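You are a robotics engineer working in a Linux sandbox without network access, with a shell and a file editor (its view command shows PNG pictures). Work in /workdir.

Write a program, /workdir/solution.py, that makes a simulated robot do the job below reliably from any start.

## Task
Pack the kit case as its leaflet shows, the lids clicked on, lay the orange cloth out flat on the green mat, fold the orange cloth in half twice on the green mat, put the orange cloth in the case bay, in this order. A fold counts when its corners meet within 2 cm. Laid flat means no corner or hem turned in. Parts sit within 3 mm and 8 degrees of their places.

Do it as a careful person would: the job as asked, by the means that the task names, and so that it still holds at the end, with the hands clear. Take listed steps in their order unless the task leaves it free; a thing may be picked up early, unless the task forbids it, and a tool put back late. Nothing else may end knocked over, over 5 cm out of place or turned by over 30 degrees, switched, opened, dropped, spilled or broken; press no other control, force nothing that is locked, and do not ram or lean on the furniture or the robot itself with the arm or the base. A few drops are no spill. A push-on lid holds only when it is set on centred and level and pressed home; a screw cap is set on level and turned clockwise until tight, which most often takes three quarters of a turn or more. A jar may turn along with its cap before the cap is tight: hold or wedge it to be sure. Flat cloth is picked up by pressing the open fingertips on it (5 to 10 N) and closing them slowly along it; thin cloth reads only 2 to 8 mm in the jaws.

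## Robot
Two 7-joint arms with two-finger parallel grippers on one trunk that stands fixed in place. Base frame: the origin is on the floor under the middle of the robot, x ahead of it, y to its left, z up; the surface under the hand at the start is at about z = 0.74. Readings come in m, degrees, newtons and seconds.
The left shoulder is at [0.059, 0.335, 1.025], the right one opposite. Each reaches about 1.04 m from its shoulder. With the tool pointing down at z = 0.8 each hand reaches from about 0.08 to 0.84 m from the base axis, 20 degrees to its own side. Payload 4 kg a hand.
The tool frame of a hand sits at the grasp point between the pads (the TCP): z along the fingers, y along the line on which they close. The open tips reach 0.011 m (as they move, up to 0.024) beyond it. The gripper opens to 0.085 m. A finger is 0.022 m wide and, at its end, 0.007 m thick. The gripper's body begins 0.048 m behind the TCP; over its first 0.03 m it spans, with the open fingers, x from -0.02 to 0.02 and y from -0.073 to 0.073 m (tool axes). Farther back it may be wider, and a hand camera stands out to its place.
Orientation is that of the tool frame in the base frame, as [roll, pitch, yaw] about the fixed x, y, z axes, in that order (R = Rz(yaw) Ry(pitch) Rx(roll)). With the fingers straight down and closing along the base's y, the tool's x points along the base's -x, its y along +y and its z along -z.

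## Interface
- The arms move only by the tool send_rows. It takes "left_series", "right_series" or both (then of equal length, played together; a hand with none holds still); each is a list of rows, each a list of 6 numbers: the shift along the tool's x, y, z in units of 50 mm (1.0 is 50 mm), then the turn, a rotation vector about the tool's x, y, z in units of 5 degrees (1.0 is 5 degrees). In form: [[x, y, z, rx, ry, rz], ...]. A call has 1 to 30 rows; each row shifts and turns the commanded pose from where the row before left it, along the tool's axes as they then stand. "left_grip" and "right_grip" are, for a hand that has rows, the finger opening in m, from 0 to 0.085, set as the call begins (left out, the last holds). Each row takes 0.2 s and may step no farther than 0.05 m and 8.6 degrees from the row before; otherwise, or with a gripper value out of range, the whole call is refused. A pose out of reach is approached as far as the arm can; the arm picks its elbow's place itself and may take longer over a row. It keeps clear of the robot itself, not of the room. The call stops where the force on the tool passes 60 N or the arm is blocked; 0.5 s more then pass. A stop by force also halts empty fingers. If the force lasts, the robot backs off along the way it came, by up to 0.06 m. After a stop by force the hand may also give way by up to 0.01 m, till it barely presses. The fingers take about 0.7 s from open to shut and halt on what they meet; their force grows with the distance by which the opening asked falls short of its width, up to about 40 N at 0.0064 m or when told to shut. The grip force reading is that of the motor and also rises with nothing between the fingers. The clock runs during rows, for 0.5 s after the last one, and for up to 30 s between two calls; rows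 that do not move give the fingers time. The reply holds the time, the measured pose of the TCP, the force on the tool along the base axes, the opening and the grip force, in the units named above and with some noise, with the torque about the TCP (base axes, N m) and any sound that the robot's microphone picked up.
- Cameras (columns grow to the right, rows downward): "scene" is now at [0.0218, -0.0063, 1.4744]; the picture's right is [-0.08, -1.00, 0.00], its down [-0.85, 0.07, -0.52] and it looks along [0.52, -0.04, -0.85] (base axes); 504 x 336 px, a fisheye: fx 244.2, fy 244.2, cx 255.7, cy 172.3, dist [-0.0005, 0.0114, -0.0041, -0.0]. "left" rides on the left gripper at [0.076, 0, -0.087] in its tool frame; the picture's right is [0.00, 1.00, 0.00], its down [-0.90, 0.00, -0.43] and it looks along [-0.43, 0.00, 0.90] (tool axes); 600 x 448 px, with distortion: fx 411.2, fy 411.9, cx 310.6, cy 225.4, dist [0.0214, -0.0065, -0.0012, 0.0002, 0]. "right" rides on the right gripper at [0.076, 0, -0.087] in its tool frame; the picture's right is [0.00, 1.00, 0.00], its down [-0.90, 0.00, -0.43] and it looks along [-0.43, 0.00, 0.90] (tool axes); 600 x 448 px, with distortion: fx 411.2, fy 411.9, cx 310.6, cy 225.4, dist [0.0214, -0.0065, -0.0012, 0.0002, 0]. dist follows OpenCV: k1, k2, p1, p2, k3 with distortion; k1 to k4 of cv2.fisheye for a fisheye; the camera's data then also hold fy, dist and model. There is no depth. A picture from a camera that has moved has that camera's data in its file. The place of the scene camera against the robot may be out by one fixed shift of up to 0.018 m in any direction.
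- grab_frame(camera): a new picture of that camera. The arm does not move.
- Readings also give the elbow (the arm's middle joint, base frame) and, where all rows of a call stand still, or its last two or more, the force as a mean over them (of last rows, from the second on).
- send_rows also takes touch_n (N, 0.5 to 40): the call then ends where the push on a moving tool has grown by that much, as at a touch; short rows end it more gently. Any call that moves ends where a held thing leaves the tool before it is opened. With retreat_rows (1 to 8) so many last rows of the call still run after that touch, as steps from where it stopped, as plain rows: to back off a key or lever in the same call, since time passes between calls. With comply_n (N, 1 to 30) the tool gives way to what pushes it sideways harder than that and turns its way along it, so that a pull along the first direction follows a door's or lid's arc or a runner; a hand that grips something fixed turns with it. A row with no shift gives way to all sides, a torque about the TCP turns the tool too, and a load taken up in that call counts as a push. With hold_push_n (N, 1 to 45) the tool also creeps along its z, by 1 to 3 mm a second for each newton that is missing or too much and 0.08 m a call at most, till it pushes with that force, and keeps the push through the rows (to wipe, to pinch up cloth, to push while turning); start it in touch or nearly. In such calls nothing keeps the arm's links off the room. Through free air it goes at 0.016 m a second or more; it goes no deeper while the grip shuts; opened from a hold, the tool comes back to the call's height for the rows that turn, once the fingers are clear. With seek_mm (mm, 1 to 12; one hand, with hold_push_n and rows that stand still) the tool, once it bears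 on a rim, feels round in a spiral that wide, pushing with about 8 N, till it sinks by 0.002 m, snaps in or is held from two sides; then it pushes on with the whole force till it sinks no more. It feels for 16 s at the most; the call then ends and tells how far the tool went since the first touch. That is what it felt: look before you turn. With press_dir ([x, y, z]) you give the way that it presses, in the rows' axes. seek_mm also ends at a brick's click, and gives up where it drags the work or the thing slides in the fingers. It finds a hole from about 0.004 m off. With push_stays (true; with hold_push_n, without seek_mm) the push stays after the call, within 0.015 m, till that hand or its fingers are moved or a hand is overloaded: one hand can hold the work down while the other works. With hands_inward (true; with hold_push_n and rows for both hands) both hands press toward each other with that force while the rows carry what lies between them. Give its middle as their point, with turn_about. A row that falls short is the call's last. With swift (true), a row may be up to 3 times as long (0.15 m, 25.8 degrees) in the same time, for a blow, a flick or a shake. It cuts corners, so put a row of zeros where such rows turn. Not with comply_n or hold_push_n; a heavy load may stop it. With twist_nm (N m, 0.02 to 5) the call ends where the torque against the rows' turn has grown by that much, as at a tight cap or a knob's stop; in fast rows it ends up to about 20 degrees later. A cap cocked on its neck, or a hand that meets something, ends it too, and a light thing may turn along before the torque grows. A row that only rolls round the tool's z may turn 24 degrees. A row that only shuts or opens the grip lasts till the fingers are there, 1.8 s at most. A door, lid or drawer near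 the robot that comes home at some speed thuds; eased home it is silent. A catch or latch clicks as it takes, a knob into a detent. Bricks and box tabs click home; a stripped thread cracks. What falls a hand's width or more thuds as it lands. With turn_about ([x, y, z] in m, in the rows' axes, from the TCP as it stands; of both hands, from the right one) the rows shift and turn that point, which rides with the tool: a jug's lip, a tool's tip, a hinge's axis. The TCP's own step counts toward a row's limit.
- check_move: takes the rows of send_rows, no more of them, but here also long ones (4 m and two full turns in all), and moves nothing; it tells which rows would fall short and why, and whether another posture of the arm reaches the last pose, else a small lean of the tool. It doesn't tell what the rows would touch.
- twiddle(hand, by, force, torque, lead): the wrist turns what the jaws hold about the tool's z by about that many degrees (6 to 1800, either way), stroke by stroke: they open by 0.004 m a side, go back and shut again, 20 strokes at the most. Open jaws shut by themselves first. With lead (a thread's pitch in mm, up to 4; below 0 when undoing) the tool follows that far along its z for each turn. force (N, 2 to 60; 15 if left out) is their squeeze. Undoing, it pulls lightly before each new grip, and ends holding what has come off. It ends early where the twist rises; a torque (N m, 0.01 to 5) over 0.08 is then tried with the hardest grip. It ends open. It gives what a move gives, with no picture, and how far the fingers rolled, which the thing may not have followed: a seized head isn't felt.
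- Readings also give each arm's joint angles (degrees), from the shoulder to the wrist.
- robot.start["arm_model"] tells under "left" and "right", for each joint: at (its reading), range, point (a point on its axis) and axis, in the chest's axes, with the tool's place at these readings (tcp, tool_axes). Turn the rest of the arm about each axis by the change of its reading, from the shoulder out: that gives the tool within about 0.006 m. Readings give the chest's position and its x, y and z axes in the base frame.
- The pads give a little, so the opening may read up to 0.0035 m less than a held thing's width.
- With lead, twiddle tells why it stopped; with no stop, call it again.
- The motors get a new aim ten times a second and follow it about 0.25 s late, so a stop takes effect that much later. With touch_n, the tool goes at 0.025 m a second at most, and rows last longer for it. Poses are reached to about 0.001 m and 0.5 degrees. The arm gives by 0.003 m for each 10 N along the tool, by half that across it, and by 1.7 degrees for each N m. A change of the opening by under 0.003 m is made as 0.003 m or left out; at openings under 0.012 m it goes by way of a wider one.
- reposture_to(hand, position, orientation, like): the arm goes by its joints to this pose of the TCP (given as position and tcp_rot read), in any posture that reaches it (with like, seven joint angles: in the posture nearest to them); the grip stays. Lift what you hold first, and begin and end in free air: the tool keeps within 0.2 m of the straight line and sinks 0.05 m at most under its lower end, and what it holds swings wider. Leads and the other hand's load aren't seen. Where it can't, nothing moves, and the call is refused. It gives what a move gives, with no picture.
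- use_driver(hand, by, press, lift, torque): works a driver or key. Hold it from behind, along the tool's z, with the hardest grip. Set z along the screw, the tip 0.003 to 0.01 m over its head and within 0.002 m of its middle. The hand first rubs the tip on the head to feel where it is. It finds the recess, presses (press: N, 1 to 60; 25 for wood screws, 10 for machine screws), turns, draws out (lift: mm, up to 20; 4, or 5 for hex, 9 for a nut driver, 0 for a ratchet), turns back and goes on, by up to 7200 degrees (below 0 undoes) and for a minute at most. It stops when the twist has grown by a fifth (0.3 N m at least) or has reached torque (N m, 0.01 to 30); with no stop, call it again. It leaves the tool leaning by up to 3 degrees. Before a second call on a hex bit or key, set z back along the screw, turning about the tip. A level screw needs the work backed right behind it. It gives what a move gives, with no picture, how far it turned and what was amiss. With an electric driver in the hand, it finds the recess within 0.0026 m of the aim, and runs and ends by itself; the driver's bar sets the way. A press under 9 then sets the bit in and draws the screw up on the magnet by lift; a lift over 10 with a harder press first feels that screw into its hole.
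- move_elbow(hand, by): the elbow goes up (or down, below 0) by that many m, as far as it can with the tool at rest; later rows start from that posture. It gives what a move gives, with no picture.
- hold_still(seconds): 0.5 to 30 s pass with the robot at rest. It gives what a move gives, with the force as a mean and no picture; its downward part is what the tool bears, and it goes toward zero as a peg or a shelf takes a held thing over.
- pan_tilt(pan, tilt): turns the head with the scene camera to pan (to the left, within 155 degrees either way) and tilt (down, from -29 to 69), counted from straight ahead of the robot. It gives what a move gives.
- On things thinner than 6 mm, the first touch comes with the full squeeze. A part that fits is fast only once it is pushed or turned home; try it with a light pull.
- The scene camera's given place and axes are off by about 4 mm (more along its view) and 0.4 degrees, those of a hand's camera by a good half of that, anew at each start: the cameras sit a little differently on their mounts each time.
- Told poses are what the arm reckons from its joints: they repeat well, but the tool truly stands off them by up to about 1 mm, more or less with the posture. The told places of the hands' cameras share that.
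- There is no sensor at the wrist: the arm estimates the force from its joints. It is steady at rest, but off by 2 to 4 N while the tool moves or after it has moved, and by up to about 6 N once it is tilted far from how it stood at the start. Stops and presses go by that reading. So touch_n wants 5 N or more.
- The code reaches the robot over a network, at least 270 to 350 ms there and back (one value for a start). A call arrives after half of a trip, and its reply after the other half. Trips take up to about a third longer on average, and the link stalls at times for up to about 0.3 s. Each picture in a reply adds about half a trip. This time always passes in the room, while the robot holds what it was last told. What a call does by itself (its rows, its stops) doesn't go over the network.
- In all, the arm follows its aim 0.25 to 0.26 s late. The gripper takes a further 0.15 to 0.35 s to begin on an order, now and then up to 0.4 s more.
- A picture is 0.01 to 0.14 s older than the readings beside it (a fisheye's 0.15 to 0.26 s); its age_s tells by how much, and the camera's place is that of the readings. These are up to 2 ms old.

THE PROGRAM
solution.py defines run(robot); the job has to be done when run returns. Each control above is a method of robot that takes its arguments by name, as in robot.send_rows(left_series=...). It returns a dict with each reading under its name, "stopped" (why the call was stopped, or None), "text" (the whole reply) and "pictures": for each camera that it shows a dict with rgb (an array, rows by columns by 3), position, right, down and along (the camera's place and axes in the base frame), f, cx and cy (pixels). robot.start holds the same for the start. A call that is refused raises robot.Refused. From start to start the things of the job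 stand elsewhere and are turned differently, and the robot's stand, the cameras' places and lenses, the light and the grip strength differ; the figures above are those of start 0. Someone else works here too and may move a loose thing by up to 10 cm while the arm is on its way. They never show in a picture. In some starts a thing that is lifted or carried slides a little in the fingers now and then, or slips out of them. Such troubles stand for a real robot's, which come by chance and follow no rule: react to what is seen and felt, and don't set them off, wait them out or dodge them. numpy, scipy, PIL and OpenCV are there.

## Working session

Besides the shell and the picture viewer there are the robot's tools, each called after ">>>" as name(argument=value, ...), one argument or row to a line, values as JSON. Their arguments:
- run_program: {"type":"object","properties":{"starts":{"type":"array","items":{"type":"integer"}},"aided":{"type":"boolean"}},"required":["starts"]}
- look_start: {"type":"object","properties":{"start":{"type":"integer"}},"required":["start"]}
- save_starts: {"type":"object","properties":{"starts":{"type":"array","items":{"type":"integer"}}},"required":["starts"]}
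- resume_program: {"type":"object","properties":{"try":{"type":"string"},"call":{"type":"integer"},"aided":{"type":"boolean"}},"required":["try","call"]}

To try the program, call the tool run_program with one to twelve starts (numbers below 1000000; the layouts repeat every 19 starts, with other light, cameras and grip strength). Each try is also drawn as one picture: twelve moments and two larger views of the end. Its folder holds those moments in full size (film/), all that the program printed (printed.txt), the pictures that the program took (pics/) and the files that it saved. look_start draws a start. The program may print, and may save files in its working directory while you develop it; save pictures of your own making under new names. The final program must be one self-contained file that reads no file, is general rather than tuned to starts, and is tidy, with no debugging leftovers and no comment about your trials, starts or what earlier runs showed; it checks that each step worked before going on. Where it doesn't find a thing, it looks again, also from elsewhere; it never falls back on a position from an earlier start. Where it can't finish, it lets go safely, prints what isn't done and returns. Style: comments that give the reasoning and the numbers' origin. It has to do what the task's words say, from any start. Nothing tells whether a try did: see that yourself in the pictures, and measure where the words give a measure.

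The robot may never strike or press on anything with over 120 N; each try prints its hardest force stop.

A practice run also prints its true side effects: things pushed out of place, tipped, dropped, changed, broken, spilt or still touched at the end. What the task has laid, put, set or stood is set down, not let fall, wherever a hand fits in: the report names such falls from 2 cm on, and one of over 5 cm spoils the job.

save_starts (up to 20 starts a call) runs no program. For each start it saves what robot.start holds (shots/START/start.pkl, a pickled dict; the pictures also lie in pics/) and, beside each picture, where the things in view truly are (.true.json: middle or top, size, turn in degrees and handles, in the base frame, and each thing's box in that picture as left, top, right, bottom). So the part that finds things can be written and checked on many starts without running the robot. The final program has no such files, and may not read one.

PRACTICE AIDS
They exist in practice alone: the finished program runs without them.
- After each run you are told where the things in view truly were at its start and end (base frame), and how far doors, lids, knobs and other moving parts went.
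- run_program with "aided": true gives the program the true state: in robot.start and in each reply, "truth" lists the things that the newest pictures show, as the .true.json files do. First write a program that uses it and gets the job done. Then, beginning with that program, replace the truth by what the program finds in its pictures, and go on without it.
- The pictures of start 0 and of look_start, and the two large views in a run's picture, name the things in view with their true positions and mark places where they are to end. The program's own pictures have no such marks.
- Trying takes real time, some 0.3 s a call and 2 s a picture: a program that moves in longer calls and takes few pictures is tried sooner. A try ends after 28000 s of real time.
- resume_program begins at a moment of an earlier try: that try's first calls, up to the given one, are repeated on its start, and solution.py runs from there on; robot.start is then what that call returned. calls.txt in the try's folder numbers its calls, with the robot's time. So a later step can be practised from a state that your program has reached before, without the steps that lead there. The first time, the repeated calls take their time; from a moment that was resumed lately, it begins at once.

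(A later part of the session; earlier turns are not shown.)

```bash
cd /workdir; for s in 39 40 42 44; do echo == $s; python dev/cl.py 033_start$s | sed -n '/PACKED/,$p' | cut -c1-190; cp v/a.png v/c$s.png; done
```

```text
== 39
    NOTE PACKED
173 355/557 SHEET 0.259 [ 0.6668 -0.0838] -70.8 [0.1599 0.1584] 0.0661 | 574,-75,1 667,-187,1 689,-153,1 717,17,1 0.26 0.808
    PAIR[(([0.715,0.017]),-118,(0.9)),(([0.665,-0.186]),118,(0.88))]0.79
    GRIP [0.0019]
    GRIP [0.0]
    GRIP [0.0019]
    SPAN 0.379 [0.0019, 0.0019]
207 443/934 SHEET 0.535 [ 0.6348 -0.1323] -88.9 [0.3503 0.15 ] 0.0591 | 528,-224,1 701,-334,8 534,-50,1 629,35,3 0.53 0.772
    PAIR[(([0.533,-0.049]),-9,(0.96)),(([0.527,-0.223]),19,(0.97))]0.93
    GRIP [0.0019]
    GRIP [0.0019]
    SPAN 0.408 [0.0019, 0.0019]
233 510/1109 SHEET 0.578 [ 0.6044 -0.1382] -87.3 [0.3662 0.1582] 0.0772 | 699,-341,14 494,-219,7 659,67,26 506,-71,1 0.57 0.769
    PAIR[(([0.487,-0.216]),25,(0.77)),(([0.7,-0.346]),130,(0.84))]1.11
    GRIP [0.0019]
    GRIP [0.0019]
    SPAN 0.2 [0.0019, 0.0019]
258 575/1289 SHEET 0.824 [ 0.6192 -0.1668] 0.2 [0.3495 0.2084] 0.0219 | 799,-266,2 785,-57,14 468,-115,2 446,-264,1 0.81 0.765
    PAIR[(([0.794,-0.039]),-124,(0.55)),(([0.798,-0.265]),144,(0.88))]1.19
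    GRIP [0.0]
    GRIP [0.0013]
    GRIP [0.0026]
    TROUBLE stopped in row 17 (right hand): the held thing left the tool; the commanded pose is now the measured one
288 649/1454 SHEET 0.313 [ 0.602 -0.1089] -27.5 [0.1933 0.1742] 0.0794 | 615,-67,2 725,-53,9 532,-167,4 640,-61,1 0.32 0.79
    PAIR[(([0.601,0.015]),-112,(0.85)),(([0.473,-0.159]),19,(0.87))]0.74
    GRIP [0.0026]
    GRIP [0.0029]
    SPAN 0.219 [0.0029, 0.0026]
317 719/1654 SHEET 0.821 [ 0.6699 -0.1181] -22.0 [0.3008 0.254 ] 0.058 | 581,51,2 491,-170,15 788,-315,10 705,-87,2 0.81 0.757
    PAIR[(([0.797,-0.035]),-146,(0.56)),(([0.484,-0.176]),18,(0.76))]0.22
    GRIP [0.0026]
    GRIP [0.0016]
    SPAN 0.352 [0.0016, 0.0026]
344 791/1863 SHEET 0.552 [ 0.6722 -0.1044] -41.1 [0.287 0.2165] 0.1273 | 559,-156,3 747,-293,11 503,-97,1 673,75,1 0.55 0.78
    PAIR[(([0.502,-0.097]),9,(0.94)),(([0.726,-0.291]),80,(0.42))]0.25
    GRIP [0.0019]
    GRIP [0.0019]
    SPAN 0.29 [0.0019, 0.0019]
370 857/2090 SHEET 0.944 [ 0.6563 -0.1494] -89.5 [0.3336 0.2517] 0.0075 | 540,-306,1 773,-318,11 783,3,17 532,17,1 0.92 0.759
    PAIR[(([0.532,0.017]),-43,(0.98)),(([0.538,-0.321]),51,(0.94))]2.75
    GRIP [0.0026]
    GRIP [0.0019]
    SPAN 0.312 [0.0019, 0.0026]
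396 920/2377 SHEET 0.962 [ 0.6402 -0.1544] -89.0 [0.3387 0.2532] 0.0126 | 761,-309,24 536,-327,9 517,10,5 749,-2,16 0.93 0.764
    PAIR[(([0.75,0.014]),-118,(0.56)),(([0.515,0.011]),-42,(0.95))]0.85
    GRIP [0.0019]
    GRIP [0.0029]
    SPAN 0.23 [0.0026, 0.0019]
423 988/2621 SHEET 1.008 [ 0.6142 -0.1238] -4.5 [0.3507 0.2566] 0.0127 | 452,16,1 437,-225,9 780,-267,6 787,-29,1 0.99 0.752
438 1023/2703 SHEET 1.015 [ 0.6024 -0.1329] -3.7 [0.3532 0.2568] 0.0182 | 436,6,1 431,-236,1 772,-274,5 775,-35,1 1.0 0.752
    PAIR[(([0.436,0.006]),-47,(0.91)),(([0.444,-0.253]),64,(0.52))]1.9
    TROUBLE the right hand did not get its corner
446 1037/2721 SHEET 1.014 [ 0.6023 -0.1331] -3.8 [0.3528 0.2569] 0.0183 | 436,6,1 431,-236,1 772,-274,5 775,-35,1 1.0 0.752
    PAIR[(([0.774,-0.02]),-128,(0.63)),(([0.772,-0.273]),129,(0.89))]1.85
    GRIP [0.0019]
    GRIP [0.0019]
    SPAN 0.194 [0.0026, 0.0019]
    END the cloth does not come flat
== 40
    NOTE PACKED
173 325/528 SHEET 0.3 [ 0.6237 -0.1288] 15.7 [0.1906 0.1647] 0.0525 | 522,-130,1 595,-234,2 745,-178,1 640,-30,1 0.31 0.801
    PAIR[(([0.522,-0.131]),-30,(0.85)),(([0.595,-0.235]),109,(0.85))]0.6
    GRIP [0.002]
    TROUBLE the left hand did not get its corner
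187 355/636 SHEET 0.396 [ 0.6226 -0.1714] 55.3 [0.222 0.1753] 0.0495 | 516,-233,1 645,-297,12 755,-171,1 640,-30,1 0.4 0.79
    PAIR[(([0.639,-0.015]),-109,(0.45)),(([0.517,-0.234]),7,(0.95))]0.43
    GRIP [0.0016]
    GRIP [0.0027]
    SPAN 0.359 [0.0027, 0.0]
214 425/902 SHEET 0.534 [0.4902 0.0663] 16.3 [0.3228 0.1618] 0.0698 | 356,61,2 327,25,-62 527,193,29 634,51,10 0.56 0.77
    PAIR[(([0.662,0.032]),132,(0.26)),(([0.352,-0.067]),86,(0.8))]0.48
    GRIP [0.0023]
    GRIP [0.0066]
    SPAN 0.326 [0.0062, 0.0023]
247 491/1126 SHEET 0.652 [ 0.6295 -0.1282] -72.0 [0.3107 0.1984] 0.0609 | 588,-238,1 591,-261,4 485,-12,1 688,24,19 0.64 0.766
    PAIR[(([0.485,-0.012]),-27,(0.95)),(([0.598,-0.305]),72,(0.88))]0.82
    GRIP [0.0012]
    GRIP [0.0016]
    TROUBLE stopped in row 14 (right hand): the held thing left the tool; the commanded pose is now the measured one
269 540/1265 SHEET 0.244 [0.5241 0.0538] 10.6 [0.2108 0.119 ] 0.0697 | 410,100,1 496,-1,1 649,12,22 505,97,5 0.25 0.795
    PAIR[(([0.41,0.099]),-39,(0.96)),(([0.447,-0.045]),69,(0.69))]0.65
    GRIP [0.0]
    GRIP [0.0031]
    TROUBLE the cloth is not in view
293 582/1380 SHEET 0.23 [ 0.5293 -0.0261] 19.7 [0.2044 0.1204] 0.0738 | 412,-1,7 516,-78,1 664,-49,17 503,8,12 0.24 0.779
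    PAIR[(([0.411,-0.003]),-21,(0.98)),(([0.484,-0.129]),92,(0.61))]0.54
    GRIP [0.0027]
    TROUBLE the left hand did not get its corner
307 606/1449 SHEET 0.233 [ 0.5379 -0.0822] 37.8 [0.1992 0.1223] 0.0732 | 423,-96,1 545,-138,1 673,-65,18 500,-59,17 0.24 0.784
    PAIR[(([0.476,-0.032]),-56,(0.83)),(([0.526,-0.198]),105,(0.54))]0.44
    GRIP [0.0027]
    TROUBLE the left hand did not get its corner
321 634/1528 SHEET 0.229 [ 0.5489 -0.127 ] 42.6 [0.1963 0.1222] 0.0704 | 438,-144,1 565,-183,1 685,-97,16 514,-101,15 0.24 0.785
    PAIR[(([0.491,-0.079]),-56,(0.79)),(([0.539,-0.247]),98,(0.75))]0.59
    GRIP [0.0027]
    GRIP [0.0027]
    SPAN 0.205 [0.0027, 0.002]
354 702/1753 SHEET 0.773 [ 0.6228 -0.1096] 75.6 [0.3053 0.248 ] 0.0787 | 618,-122,3 459,-256,23 539,68,1 719,-19,17 0.76 0.769
    PAIR[(([0.539,0.067]),-56,(0.89)),(([0.458,-0.257]),50,(0.8))]2.13
    GRIP [0.0023]
    GRIP [0.0023]
    SPAN 0.309 [0.0023, 0.0023]
384 767/1920 SHEET 0.796 [ 0.6003 -0.1249] -82.5 [0.3224 0.2209] 0.0129 | 521,-261,1 700,-270,32 668,46,12 470,14,1 0.78 0.772
    PAIR[(([0.472,0.012]),-32,(0.92)),(([0.522,-0.292]),56,(0.82))]0.75
    GRIP [0.002]
    GRIP [0.0027]
    SPAN 0.294 [0.0027, 0.002]
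410 826/2170 SHEET 0.999 [ 0.5987 -0.109 ] 86.8 [0.3542 0.2519] 0.0206 | 714,-293,2 467,-270,1 484,76,1 720,39,17 0.98 0.757
    PAIR[(([0.486,0.075]),-48,(0.63)),(([0.461,-0.266]),21,(0.8))]1.5
    GRIP [0.0023]
    GRIP [0.0023]
    SPAN 0.328 [0.0023, 0.0023]
439 893/2448 SHEET 1.005 [ 0.5726 -0.1125] -87.7 [0.3538 0.2532] 0.0127 | 453,-295,1 697,-269,10 684,63,15 446,49,7 0.99 0.755
    END the cloth does not come flat
== 42
    NOTE PACKED
173 344/545 SHEET 0.254 [ 0.6614 -0.1236] 46.4 [0.1721 0.1382] 0.0281 | 573,-99,1 646,-211,1 643,-194,3 710,-46,1 0.26 0.802
    PAIR[(([0.574,-0.1]),-79,(0.91)),(([0.674,-0.206]),103,(0.69))]0.46
    GRIP [0.0027]
    GRIP [0.0]
    GRIP [0.0013]
    TROUBLE stopped in row 20 (left hand): the held thing left the tool; the commanded pose is now the measured one
204 418/843 SHEET 0.253 [ 0.5493 -0.278 ] 12.9 [0.2036 0.1213] 0.0432 | 455,-255,1 426,-237,1 665,-224,7 513,-233,2 0.27 0.802
    PAIR[(([0.427,-0.237]),-19,(0.95)),(([0.46,-0.36]),49,(0.49))]0.43
    GRIP [0.0025]
    TROUBLE the left hand did not get its corner
226 461/998 SHEET 0.269 [ 0.5306 -0.3308] 43.9 [0.2183 0.1239] 0.051 | 431,-373,1 399,-364,1 627,-232,5 472,-312,2 0.28 0.801
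    PAIR[(([0.399,-0.364]),14,(0.95)),(([0.494,-0.449]),80,(0.52))]0.29
    GRIP [0.0032]
    TROUBLE the left hand did not get its corner
247 505/1095 SHEET 0.246 [ 0.5534 -0.3987] 53.4 [0.2267 0.1 ] 0.0355 | 481,-472,1 451,-481,1 586,-262,5 492,-404,1 0.27 0.801
    PAIR[(([0.488,-0.386]),-17,(0.26)),(([0.451,-0.48]),42,(0.95))]0.09
    GRIP [0.002]
    TROUBLE the left hand did not get its corner
268 552/1207 SHEET 0.116 [ 0.5256 -0.4354] 58.2 [0.1419 0.0847] 0.0333 | 442,-577,1 416,-579,1 532,-338,5 448,-500,2 0.29 0.798
    TROUBLE the cloth shows no two corners
278 566/1227 SHEET 0.116 [ 0.5256 -0.4353] 58.2 [0.1418 0.0846] 0.0333 | 442,-577,1 416,-579,1 532,-338,5 448,-500,2 0.29 0.798
    TROUBLE the cloth shows no two corners
== 44
    NOTE PACKED
155 319/485 SHEET 0.225 [ 0.6311 -0.2319] 45.1 [0.1474 0.1312] 0.038 | 562,-205,1 634,-327,2 649,-297,6 637,-131,1 0.23 0.816
    PAIR[(([0.563,-0.206]),-72,(0.85)),(([0.634,-0.326]),114,(0.82))]0.64
    GRIP [0.0019]
    TROUBLE the left hand did not get its corner
169 353/584 SHEET 0.3 [ 0.6325 -0.2844] -44.2 [0.1765 0.1593] 0.0347 | 568,-221,1 671,-388,11 673,-341,3 634,-170,1 0.29 0.813
    PAIR[(([0.633,-0.17]),-102,(0.81)),(([0.675,-0.392]),122,(0.68))]0.53
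    GRIP [0.0024]
    GRIP [0.0019]
    SPAN 0.403 [0.0019, 0.0024]
195 427/884 SHEET 0.572 [ 0.5084 -0.2581] 87.6 [0.3553 0.1609] 0.0731 | 396,-314,1 574,-464,9 396,-208,1 578,-64,22 0.57 0.769
    PAIR[(([0.58,-0.057]),-92,(0.46)),(([0.396,-0.207]),-7,(0.94))]1.68
    GRIP [0.0019]
    GRIP [0.0024]
    SPAN 0.208 [0.0024, 0.0019]
219 490/1046 SHEET 1.019 [ 0.5206 -0.2499] -1.4 [0.3557 0.2551] 0.0084 | 348,-117,1 346,-365,9 691,-374,10 702,-136,8 1.0 0.751
232 522/1112 SHEET 1.019 [ 0.5246 -0.2502] -2.1 [0.355 0.2553] 0.0101 | 354,-115,1 345,-370,6 695,-377,8 708,-140,2 0.99 0.752
    PAIR[(([0.355,-0.115]),-51,(0.9)),(([0.345,-0.371]),41,(0.93))]3.33
    GRIP [0.0024]
    GRIP [0.0019]
    SPAN 0.237 [0.0019, 0.0024]
259 590/1281 SHEET 1.017 [ 0.518 -0.2804] 4.7 [0.3521 0.2576] 0.017 | 686,-136,1 693,-377,10 354,-419,1 334,-172,12 0.99 0.752
    PAIR[(([0.33,-0.17]),-33,(0.96)),(([0.354,-0.419]),46,(0.88))]3.4
    GRIP [0.0019]
    GRIP [0.0019]
    SPAN 0.222 [0.0019, 0.0019]
283 655/1432 SHEET 0.939 [ 0.5089 -0.2591] 0.0 [0.3241 0.2577] 0.0114 | 348,-129,1 355,-377,9 654,-381,6 647,-136,20 0.93 0.76
    PAIR[(([0.671,-0.131]),-136,(0.69)),(([0.675,-0.385]),140,(0.79))]2.08
    GRIP [0.0024]
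    GRIP [0.0016]
    SPAN 0.224 [0.0016, 0.0024]
310 725/1624 SHEET 0.916 [ 0.5392 -0.2461] -13.0 [0.3207 0.2551] 0.0213 | 414,-83,1 365,-327,9 666,-361,28 696,-164,16 0.89 0.776
    PAIR[(([0.414,-0.083]),-59,(0.99)),(([0.69,-0.383]),133,(0.32))]0.24
    GRIP [0.0024]
    GRIP [0.0016]
    SPAN 0.395 [0.0016, 0.0024]
335 788/1812 SHEET 0.581 [ 0.5588 -0.3087] -64.0 [0.3307 0.1761] 0.076 | 592,-80,10 414,-220,9 554,-492,12 566,-331,3 0.58 0.768
    PAIR[(([0.595,-0.076]),-109,(0.77)),(([0.559,-0.5]),76,(0.75))]0.58
    GRIP [0.0019]
    GRIP [0.0]
    GRIP [0.0011]
    TROUBLE stopped in row 16 (left hand): the held thing left the tool; the commanded pose is now the measured one
365 862/2062 SHEET 0.24 [ 0.5092 -0.4262] -8.1 [0.1947 0.1135] 0.0373 | 467,-384,1 433,-407,1 619,-438,6 470,-437,25 0.24 0.788
    PAIR[(([0.424,-0.36]),-45,(0.8)),(([0.434,-0.505]),55,(0.89))]0.63
    GRIP [0.0]
    GRIP [0.0019]
    TROUBLE the left hand did not get its corner
394 919/2332 SHEET 0.277 [ 0.5067 -0.4913] 14.7 [0.2145 0.1178] 0.0326 | 457,-474,5 422,-497,1 617,-448,2 465,-538,11 0.28 0.791
    PAIR[(([0.401,-0.456]),-28,(0.79)),(([0.415,-0.572]),53,(0.36))]0.08
    GRIP [0.0]
    GRIP [0.0024]
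    TROUBLE the left hand did not get its corner
423 975/2560 SHEET 0.22 [ 0.5251 -0.5323] 3.1 [0.2155 0.101 ] 0.0372 | 464,-561,9 428,-592,1 650,-480,1 485,-632,7 0.33 0.792
    TROUBLE the cloth shows no two corners
    END the cloth does not come flat
```

```bash
cd /workdir; for s in 45 46 47 48 49; do echo == $s; python dev/cl.py 033_start$s | sed -n '/PACKED/,$p' | cut -c1-190; cp v/a.png v/c$s.png; done
```

```text
== 45
    NOTE PACKED
155 303/480 SHEET 0.269 [ 0.6511 -0.1215] 19.2 [0.1671 0.1551] 0.0535 | 574,-89,1 614,-229,1 754,-197,2 699,-51,2 0.29 0.794
    PAIR[(([0.575,-0.091]),-82,(0.96)),(([0.615,-0.227]),93,(0.93))]0.86
    GRIP [0.0022]
    TROUBLE the left hand did not get its corner
169 338/581 SHEET 0.382 [ 0.6521 -0.1609] 43.8 [0.2149 0.1612] 0.0278 | 536,-144,1 634,-295,10 774,-192,2 699,-48,2 0.39 0.795
    PAIR[(([0.7,-0.017]),-123,(0.62)),(([0.537,-0.145]),-30,(0.93))]0.56
    GRIP [0.0]
    GRIP [0.0022]
    GRIP [0.0029]
    SPAN 0.311 [0.0025, 0.0022]
205 426/900 SHEET 0.874 [ 0.6002 -0.1548] 87.9 [0.3526 0.2206] 0.0104 | 679,-333,5 491,-321,3 500,28,1 673,8,5 0.87 0.757
    PAIR[(([0.5,0.029]),-52,(0.88)),(([0.492,-0.322]),46,(0.78))]2.06
    GRIP [0.0022]
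    GRIP [0.0022]
    SPAN 0.326 [0.0014, 0.0022]
231 492/1068 SHEET 1.0 [ 0.5823 -0.1629] -89.3 [0.3532 0.2522] 0.011 | 462,-342,1 703,-321,11 709,14,8 458,14,1 0.99 0.752
246 525/1137 SHEET 1.006 [ 0.5836 -0.1629] -89.3 [0.3526 0.2539] 0.0065 | 462,-343,1 715,-327,9 710,14,5 459,15,1 0.99 0.749
    END a hand fell short of its pose
== 46
    NOTE PACKED
173 336/517 SHEET 0.253 [ 0.7732 -0.1427] 57.6 [0.1634 0.1523] 0.0317 | 676,-127,2 764,-216,1 766,-217,7 796,-54,11 0.25 0.794
    PAIR[(([0.746,-0.028]),-72,(0.92)),(([0.677,-0.127]),-69,(0.92))]0.73
    TROUBLE stopped in row 2 (right hand): the held thing left the tool; the commanded pose is now the measured one
185 362/596 SHEET 0.26 [ 0.7703 -0.1418] 51.8 [0.1616 0.1552] 0.0324 | 675,-122,7 761,-218,1 762,-217,7 796,-54,9 0.26 0.791
    PAIR[(([0.746,-0.027]),-71,(0.85)),(([0.674,-0.122]),-69,(0.81))]0.58
    GRIP [0.002]
    GRIP [0.0029]
    SPAN 0.255 [0.0029, 0.002]
210 427/887 SHEET 0.718 [ 0.7529 -0.0885] 73.2 [0.2812 0.2396] 0.0513 | 833,-259,5 596,-186,1 680,-3,1 808,53,2 0.7 0.776
    PAIR[(([0.682,0.074]),-57,(0.89)),(([0.597,-0.184]),28,(0.97))]0.87
    GRIP [0.002]
    GRIP [0.0023]
    SPAN 0.25 [0.002, 0.002]
234 490/1053 SHEET 0.811 [ 0.7147 -0.1034] -85.7 [0.2922 0.2508] 0.0262 | 602,-259,3 839,-223,11 778,-46,2 583,-24,7 0.8 0.771
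    PAIR[(([0.579,0.032]),-40,(0.96)),(([0.602,-0.257]),51,(0.85))]0.82
    GRIP [0.002]
    GRIP [0.0]
    GRIP [0.0023]
    SPAN 0.282 [0.0023, 0.002]
268 569/1315 SHEET 0.795 [ 0.724 -0.0771] 83.1 [0.2818 0.2514] 0.0132 | 834,-236,1 581,-193,1 626,4,1 858,9,1 0.79 0.76
    PAIR[(([0.629,0.075]),-59,(0.83)),(([0.581,-0.194]),30,(0.88))]0.73
    GRIP [0.0023]
    GRIP [0.002]
    SPAN 0.245 [0.002, 0.0023]
292 626/1454 SHEET 0.82 [ 0.7114 -0.1009] -87.9 [0.2928 0.2519] 0.0189 | 589,-255,1 831,-228,11 795,-37,2 586,-19,3 0.81 0.765
    PAIR[(([0.578,0.038]),-39,(0.97)),(([0.59,-0.254]),50,(0.92))]0.89
    GRIP [0.002]
    TROUBLE stopped in row 2 (left hand): the held thing left the tool; the commanded pose is now the measured one
312 674/1574 SHEET 0.822 [ 0.6953 -0.1119] -86.0 [0.294 0.251] 0.0178 | 581,-263,8 818,-237,11 787,-46,2 563,-24,2 0.81 0.757
    PAIR[(([0.555,0.026]),-37,(0.95)),(([0.581,-0.264]),43,(0.85))]0.8
    GRIP [0.002]
    GRIP [0.0023]
    SPAN 0.277 [0.002, 0.002]
338 737/1753 SHEET 0.85 [ 0.7248 -0.0928] 83.3 [0.3004 0.2518] 0.0127 | 835,-250,1 584,-224,1 624,22,1 878,11,1 0.85 0.76
    PAIR[(([0.628,0.066]),-51,(0.9)),(([0.583,-0.225]),35,(0.93))]0.84
    GRIP [0.0023]
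    GRIP [0.002]
    SPAN 0.271 [0.002, 0.0023]
362 800/1905 SHEET 0.877 [ 0.7102 -0.108 ] -87.3 [0.3087 0.2539] 0.0148 | 593,-265,1 832,-243,11 810,-11,2 581,-6,4 0.87 0.757
    PAIR[(([0.575,0.042]),-42,(0.97)),(([0.593,-0.264]),44,(0.88))]0.85
    GRIP [0.002]
    GRIP [0.0029]
    SPAN 0.277 [0.0029, 0.0023]
386 860/2167 SHEET 0.868 [ 0.7177 -0.0993] -88.6 [0.3059 0.2524] 0.0074 | 846,-245,9 599,-249,1 597,2,1 848,19,1 0.86 0.754
    PAIR[(([0.841,0.057]),-133,(0.89)),(([0.591,0.047]),-42,(0.97))]0.87
    GRIP [0.002]
    TROUBLE the left hand did not get its corner
401 893/2284 SHEET 0.863 [ 0.7038 -0.088 ] -88.9 [0.3022 0.2547] 0.014 | 832,-233,10 583,-235,1 580,13,1 833,26,1 0.86 0.761
    PAIR[(([0.584,0.053]),-42,(0.51)),(([0.583,-0.238]),45,(0.81))]0.41
    GRIP [0.0023]
    GRIP [0.002]
    SPAN 0.276 [0.002, 0.0023]
425 957/2540 SHEET 0.875 [ 0.7091 -0.1082] -86.9 [0.3085 0.2528] 0.0114 | 593,-267,1 833,-241,11 821,-1,3 579,-7,3 0.86 0.755
    PAIR[(([0.575,0.038]),-40,(0.97)),(([0.594,-0.267]),46,(0.88))]0.86
    GRIP [0.002]
    GRIP [0.0023]
    SPAN 0.299 [0.0023, 0.002]
    END the cloth does not come flat
== 47
    NOTE PACKED
155 314/501 SHEET 0.27 [ 0.6407 -0.2563] 25.4 [0.1719 0.152 ] 0.0468 | 557,-240,1 626,-361,2 760,-280,1 638,-151,2 0.28 0.805
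    PAIR[(([0.637,-0.151]),-92,(0.87)),(([0.557,-0.24]),-70,(0.97))]0.76
    GRIP [0.0]
    GRIP [0.0032]
    GRIP [0.0]
    TROUBLE the left hand did not get its corner
185 377/735 SHEET 0.406 [ 0.6017 -0.271 ] 43.4 [0.2388 0.1647] 0.0508 | 516,-270,11 605,-399,1 749,-271,1 622,-125,3 0.42 0.786
    PAIR[(([0.515,-0.268]),-83,(0.57)),(([0.605,-0.398]),128,(0.95))]0.47
    GRIP [0.002]
    TROUBLE the left hand did not get its corner
199 410/852 SHEET 0.505 [ 0.6092 -0.2933] 55.7 [0.2698 0.1724] 0.0336 | 490,-293,14 632,-437,12 752,-268,1 622,-125,3 0.5 0.783
    PAIR[(([0.623,-0.125]),-82,(0.68)),(([0.752,-0.267]),173,(0.96))]0.2
    GRIP [0.0]
    GRIP [0.0015]
    GRIP [0.0012]
    TROUBLE stopped in row 18 (right hand): the held thing left the tool; the commanded pose is now the measured one
228 490/1058 SHEET 0.399 [ 0.4846 -0.1676] 34.4 [0.2198 0.1862] 0.0777 | 409,-294,11 616,-178,12 489,-171,2 582,-127,23 0.4 0.793
    PAIR[(([0.517,-0.023]),-99,(0.64)),(([0.406,-0.295]),50,(0.6))]0.39
    GRIP [0.002]
    GRIP [0.002]
    SPAN 0.299 [0.002, 0.002]
252 552/1245 SHEET 0.674 [ 0.5773 -0.1468] -34.9 [0.2739 0.2542] 0.1063 | 653,-372,4 513,-182,2 540,29,12 397,-173,1 0.67 0.76
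    PAIR[(([0.661,-0.047]),-153,(0.62)),(([0.652,-0.374]),105,(0.37))]0.69
    GRIP [0.002]
    GRIP [0.0024]
    SPAN 0.296 [0.0024, 0.002]
277 621/1424 SHEET 0.601 [ 0.6188 -0.1328] -34.4 [0.2802 0.2216] 0.0956 | 687,-343,12 558,-149,2 623,29,1 443,-142,1 0.59 0.771
    PAIR[(([0.444,-0.141]),11,(0.68)),(([0.694,-0.343]),92,(0.27))]0.32
    GRIP [0.0]
    GRIP [0.0015]
    GRIP [0.002]
    SPAN 0.309 [0.002, 0.0015]
315 695/1629 SHEET 0.907 [ 0.5465 -0.1859] -82.0 [0.3311 0.2482] 0.0288 | 695,-324,5 457,-365,1 420,-19,3 644,-68,8 0.89 0.772
    PAIR[(([0.42,-0.018]),-48,(0.97)),(([0.455,-0.366]),56,(0.6))]1.73
    GRIP [0.002]
    GRIP [0.002]
    SPAN 0.321 [0.002, 0.002]
341 758/1807 SHEET 0.991 [ 0.5408 -0.1966] 89.8 [0.3495 0.2523] 0.0115 | 419,-369,11 653,-362,11 669,-27,4 417,-29,1 0.97 0.754
356 790/1861 SHEET 1.013 [ 0.5347 -0.1943] -89.3 [0.3541 0.254 ] 0.0055 | 411,-372,5 662,-366,9 661,-22,3 408,-20,2 0.99 0.749
    GRIP [0.0024, 0.0024]
370 829/1961 SHEET 1.031 [ 0.4707 -0.1503] 2.8 [0.2564 0.1785] 0.0048 | 350,-243,14 600,-229,10 602,-226,1 350,-237,8 0.5 0.754
    GRIP [0.0036, 0.0024]
387 866/2191 SHEET 1.045 [ 0.4512 -0.1569] 87.2 [0.1763 0.1313] 0.0054 | 391,-241,14 405,-248,1 388,-237,1 385,-238,12 0.26 0.767
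    GRIP [0.0041, 0.0036]
410 916/2467 BAY | 570,66,22 573,55,7 561,57,9 557,66,23 0.27 0.769
== 48
    NOTE PACKED
155 304/474 SHEET 0.244 [ 0.695 -0.0816] 46.8 [0.1995 0.1145] 0.037 | 611,-86,1 680,-179,2 699,-135,18 721,24,1 0.24 0.815
    PAIR[(([0.724,0.032]),-91,(0.73)),(([0.757,-0.154]),111,(0.93))]0.67
    GRIP [0.0021]
    GRIP [0.0]
    GRIP [0.0023]
    SPAN 0.185 [0.0021, 0.0021]
188 383/812 SHEET 0.931 [ 0.7225 -0.0546] 10.8 [0.3454 0.251 ] 0.0471 | 529,41,4 578,-209,5 912,-122,3 844,5,7 0.9 0.765
    PAIR[(([0.528,0.042]),-35,(0.98)),(([0.578,-0.21]),56,(0.92))]3.62
    GRIP [0.0023]
    GRIP [0.0]
    GRIP [0.0]
    TROUBLE the left hand did not get its corner
214 443/979 SHEET 0.981 [ 0.7025 -0.0619] 14.2 [0.3463 0.2542] 0.0163 | 509,14,4 570,-216,1 893,-130,2 838,105,1 0.95 0.755
    PAIR[(([0.508,0.014]),-29,(0.95)),(([0.563,-0.214]),43,(0.52))]0.79
    GRIP [0.0021]
    GRIP [0.0021]
    SPAN 0.207 [0.0021, 0.0021]
238 501/1145 SHEET 0.907 [ 0.6693 -0.0721] 6.0 [0.3186 0.2547] 0.0087 | 803,56,29 796,-168,3 525,-209,3 499,36,12 0.89 0.769
    PAIR[(([0.494,0.038]),-41,(0.97)),(([0.525,-0.209]),47,(0.96))]3.71
    GRIP [0.0021]
    GRIP [0.0021]
    SPAN 0.218 [0.0021, 0.0021]
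262 561/1285 SHEET 0.937 [ 0.6567 -0.0438] -1.0 [0.3243 0.2568] 0.0066 | 499,85,2 497,-165,1 806,-168,22 806,66,21 0.92 0.762
    PAIR[(([0.498,0.085]),-45,(0.9)),(([0.495,-0.164]),43,(0.87))]3.11
    GRIP [0.0023]
    GRIP [0.0]
    GRIP [0.0]
    TROUBLE the left hand did not get its corner
291 622/1442 SHEET 0.929 [ 0.6351 -0.0468] 2.2 [0.3227 0.2568] 0.0092 | 474,67,3 485,-173,1 778,-164,18 777,73,20 0.92 0.76
    PAIR[(([0.795,0.087]),-137,(0.62)),(([0.802,-0.167]),140,(0.61))]1.41
    GRIP [0.0023]
    GRIP [0.0023]
    SPAN 0.193 [0.0027, 0.0023]
316 682/1627 SHEET 0.772 [ 0.7065 -0.0213] 6.6 [0.3477 0.1936] 0.033 | 557,-10,2 541,-129,1 887,-103,19 855,112,37 0.75 0.777
    PAIR[(([0.535,0.053]),-43,(0.93)),(([0.54,-0.13]),53,(0.79))]0.74
    GRIP [0.0023]
    TROUBLE the left hand did not get its corner
330 713/1700 SHEET 0.783 [ 0.6918 -0.0441] 12.0 [0.3544 0.1939] 0.02 | 536,-50,2 539,-164,1 877,-110,18 840,81,34 0.76 0.774
    PAIR[(([0.853,0.11]),-130,(0.52)),(([0.886,-0.114]),145,(0.66))]0.3
    GRIP [0.0027]
    GRIP [0.0021]
    SPAN 0.192 [0.0017, 0.0027]
361 781/1907 SHEET 0.69 [ 0.6906 -0.0873] 9.7 [0.3283 0.1877] 0.0288 | 538,-87,3 557,-206,1 838,-182,1 846,40,15 0.68 0.77
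    PAIR[(([0.51,-0.03]),-28,(0.95)),(([0.555,-0.207]),57,(0.69))]0.65
    GRIP [0.0023]
    TROUBLE the left hand did not get its corner
377 814/1991 SHEET 0.731 [ 0.6891 -0.11 ] 16.9 [0.3382 0.1928] 0.0218 | 533,-127,3 561,-242,1 852,-183,2 840,17,29 0.72 0.769
    PAIR[(([0.501,-0.071]),-27,(0.92)),(([0.562,-0.245]),67,(0.6))]0.54
    GRIP [0.0021]
    TROUBLE the left hand did not get its corner
393 847/2104 SHEET 0.759 [ 0.6845 -0.1326] 23.8 [0.3451 0.1952] 0.0181 | 530,-169,2 570,-279,1 869,-177,4 814,18,29 0.75 0.769
    PAIR[(([0.818,0.027]),-131,(0.37)),(([0.492,-0.118]),-20,(0.9))]0.58
    GRIP [0.0023]
    GRIP [0.0027]
    SPAN 0.334 [0.0027, 0.0023]
420 913/2409 SHEET 0.821 [ 0.688 -0.0687] -86.6 [0.3508 0.2079] 0.018 | 741,-220,1 616,-244,15 576,96,12 779,123,1 0.81 0.759
    PAIR[(([0.579,0.097]),-42,(0.74)),(([0.613,-0.252]),60,(0.53))]1.16
    GRIP [0.0023]
    GRIP [0.0021]
    SPAN 0.321 [0.0021, 0.0023]
    END the cloth does not come flat
== 49
    NOTE PACKED
173 338/517 SHEET 0.207 [ 0.7749 -0.0919] 18.8 [0.1538 0.136 ] 0.0402 | 681,-73,19 744,-186,2 750,-146,5 816,2,1 0.22 0.802
    PAIR[(([0.814,0.]),-108,(0.74)),(([0.744,-0.186]),98,(0.84))]0.37
    GRIP [0.0019]
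    GRIP [0.0015]
    TROUBLE stopped in row 19 (left hand): the held thing left the tool; the commanded pose is now the measured one
194 396/729 SHEET 0.352 [ 0.6276 -0.1645] -52.3 [0.2296 0.1351] 0.0244 | 650,-268,1 751,-233,22 568,-223,1 597,-21,1 0.35 0.781
    PAIR[(([0.599,-0.022]),-81,(0.96)),(([0.544,-0.209]),9,(0.85))]0.81
    GRIP [0.0]
    GRIP [0.0015]
    GRIP [0.0023]
    SPAN 0.243 [0.0023, 0.0015]
227 473/997 SHEET 0.339 [ 0.7929 -0.169 ] 54.9 [0.2672 0.1397] 0.0767 | 776,-264,23 667,-256,9 775,-226,14 813,-4,8 0.33 0.771
    PAIR[(([0.809,-0.006]),-72,(0.33)),(([0.811,-0.292]),121,(0.72))]0.15
    GRIP [0.003]
    TROUBLE the left hand did not get its corner
240 503/1060 SHEET 0.358 [ 0.797 -0.1763] 58.5 [0.2757 0.1415] 0.0777 | 780,-270,25 676,-276,9 776,-230,8 810,-6,10 0.35 0.77
    PAIR[(([0.691,-0.171]),-46,(0.38)),(([0.672,-0.275]),45,(0.69))]0.15
    GRIP [0.0023]
    TROUBLE the left hand did not get its corner
254 537/1147 SHEET 0.379 [ 0.7124 -0.2453] -84.5 [0.289 0.161] 0.1026 | 753,-359,20 657,-391,18 724,-305,8 738,-76,9 0.38 0.769
    PAIR[(([0.76,-0.081]),-120,(0.45)),(([0.627,-0.292]),-21,(0.71))]0.22
    GRIP [0.0027]
    GRIP [0.0023]
    SPAN 0.307 [0.0023, 0.0027]
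279 603/1319 SHEET 0.645 [ 0.7467 -0.1396] 40.6 [0.2717 0.2476] 0.1129 | 564,-130,2 719,-317,2 671,-113,1 822,59,19 0.63 0.766
    PAIR[(([0.565,-0.132]),-7,(0.98)),(([0.724,-0.318]),80,(0.56))]1.76
    GRIP [0.0023]
    GRIP [0.0019]
    SPAN 0.229 [0.0019, 0.0023]
303 663/1476 SHEET 0.923 [ 0.6653 -0.1199] 2.4 [0.3223 0.255 ] 0.0084 | 804,14,7 810,-216,9 514,-251,1 510,-5,17 0.91 0.762
    PAIR[(([0.502,-0.007]),-46,(0.64)),(([0.514,-0.251]),45,(0.9))]2.32
    GRIP [0.0019]
    GRIP [0.0015]
    SPAN 0.235 [0.0015, 0.0019]
332 724/1629 SHEET 0.927 [ 0.6694 -0.1038] -3.1 [0.3212 0.257 ] 0.0142 | 516,33,1 507,-207,1 805,-230,9 822,2,25 0.91 0.765
    PAIR[(([0.517,0.034]),-49,(0.85)),(([0.51,-0.212]),27,(0.33))]1.11
    GRIP [0.0023]
    GRIP [0.0019]
    SPAN 0.229 [0.0019, 0.0023]
356 778/1795 SHEET 0.938 [ 0.6645 -0.1242] 3.3 [0.324 0.2568] 0.005 | 805,12,4 810,-218,5 513,-258,1 499,-9,9 0.92 0.761
    PAIR[(([0.497,-0.009]),-38,(0.94)),(([0.512,-0.259]),47,(0.8))]3.0
    GRIP [0.0019]
    GRIP [0.0019]
    SPAN 0.225 [0.0019, 0.0019]
380 836/1951 SHEET 1.011 [ 0.6706 -0.1052] -0.1 [0.3523 0.2561] 0.0147 | 497,24,1 500,-217,1 841,-222,16 839,14,10 0.97 0.756
393 867/2042 SHEET 1.019 [ 0.6613 -0.1163] 2.2 [0.3548 0.2562] 0.0173 | 482,6,1 499,-237,2 840,-232,12 829,12,10 1.0 0.752
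    PAIR[(([0.481,0.005]),-42,(0.96)),(([0.52,-0.252]),73,(0.44))]1.7
    GRIP [0.0023]
    GRIP [0.0019]
    SPAN 0.214 [0.0019, 0.0023]
417 916/2284 SHEET 0.929 [ 0.6676 -0.1168] 4.8 [0.3214 0.2571] 0.0056 | 799,11,13 813,-208,9 520,-255,1 501,-5,1 0.92 0.765
    PAIR[(([0.5,-0.002]),-48,(0.85)),(([0.52,-0.258]),52,(0.86))]2.91
    GRIP [0.0023]
    GRIP [0.0019]
    SPAN 0.227 [0.0019, 0.0023]
    END the cloth does not come flat
```

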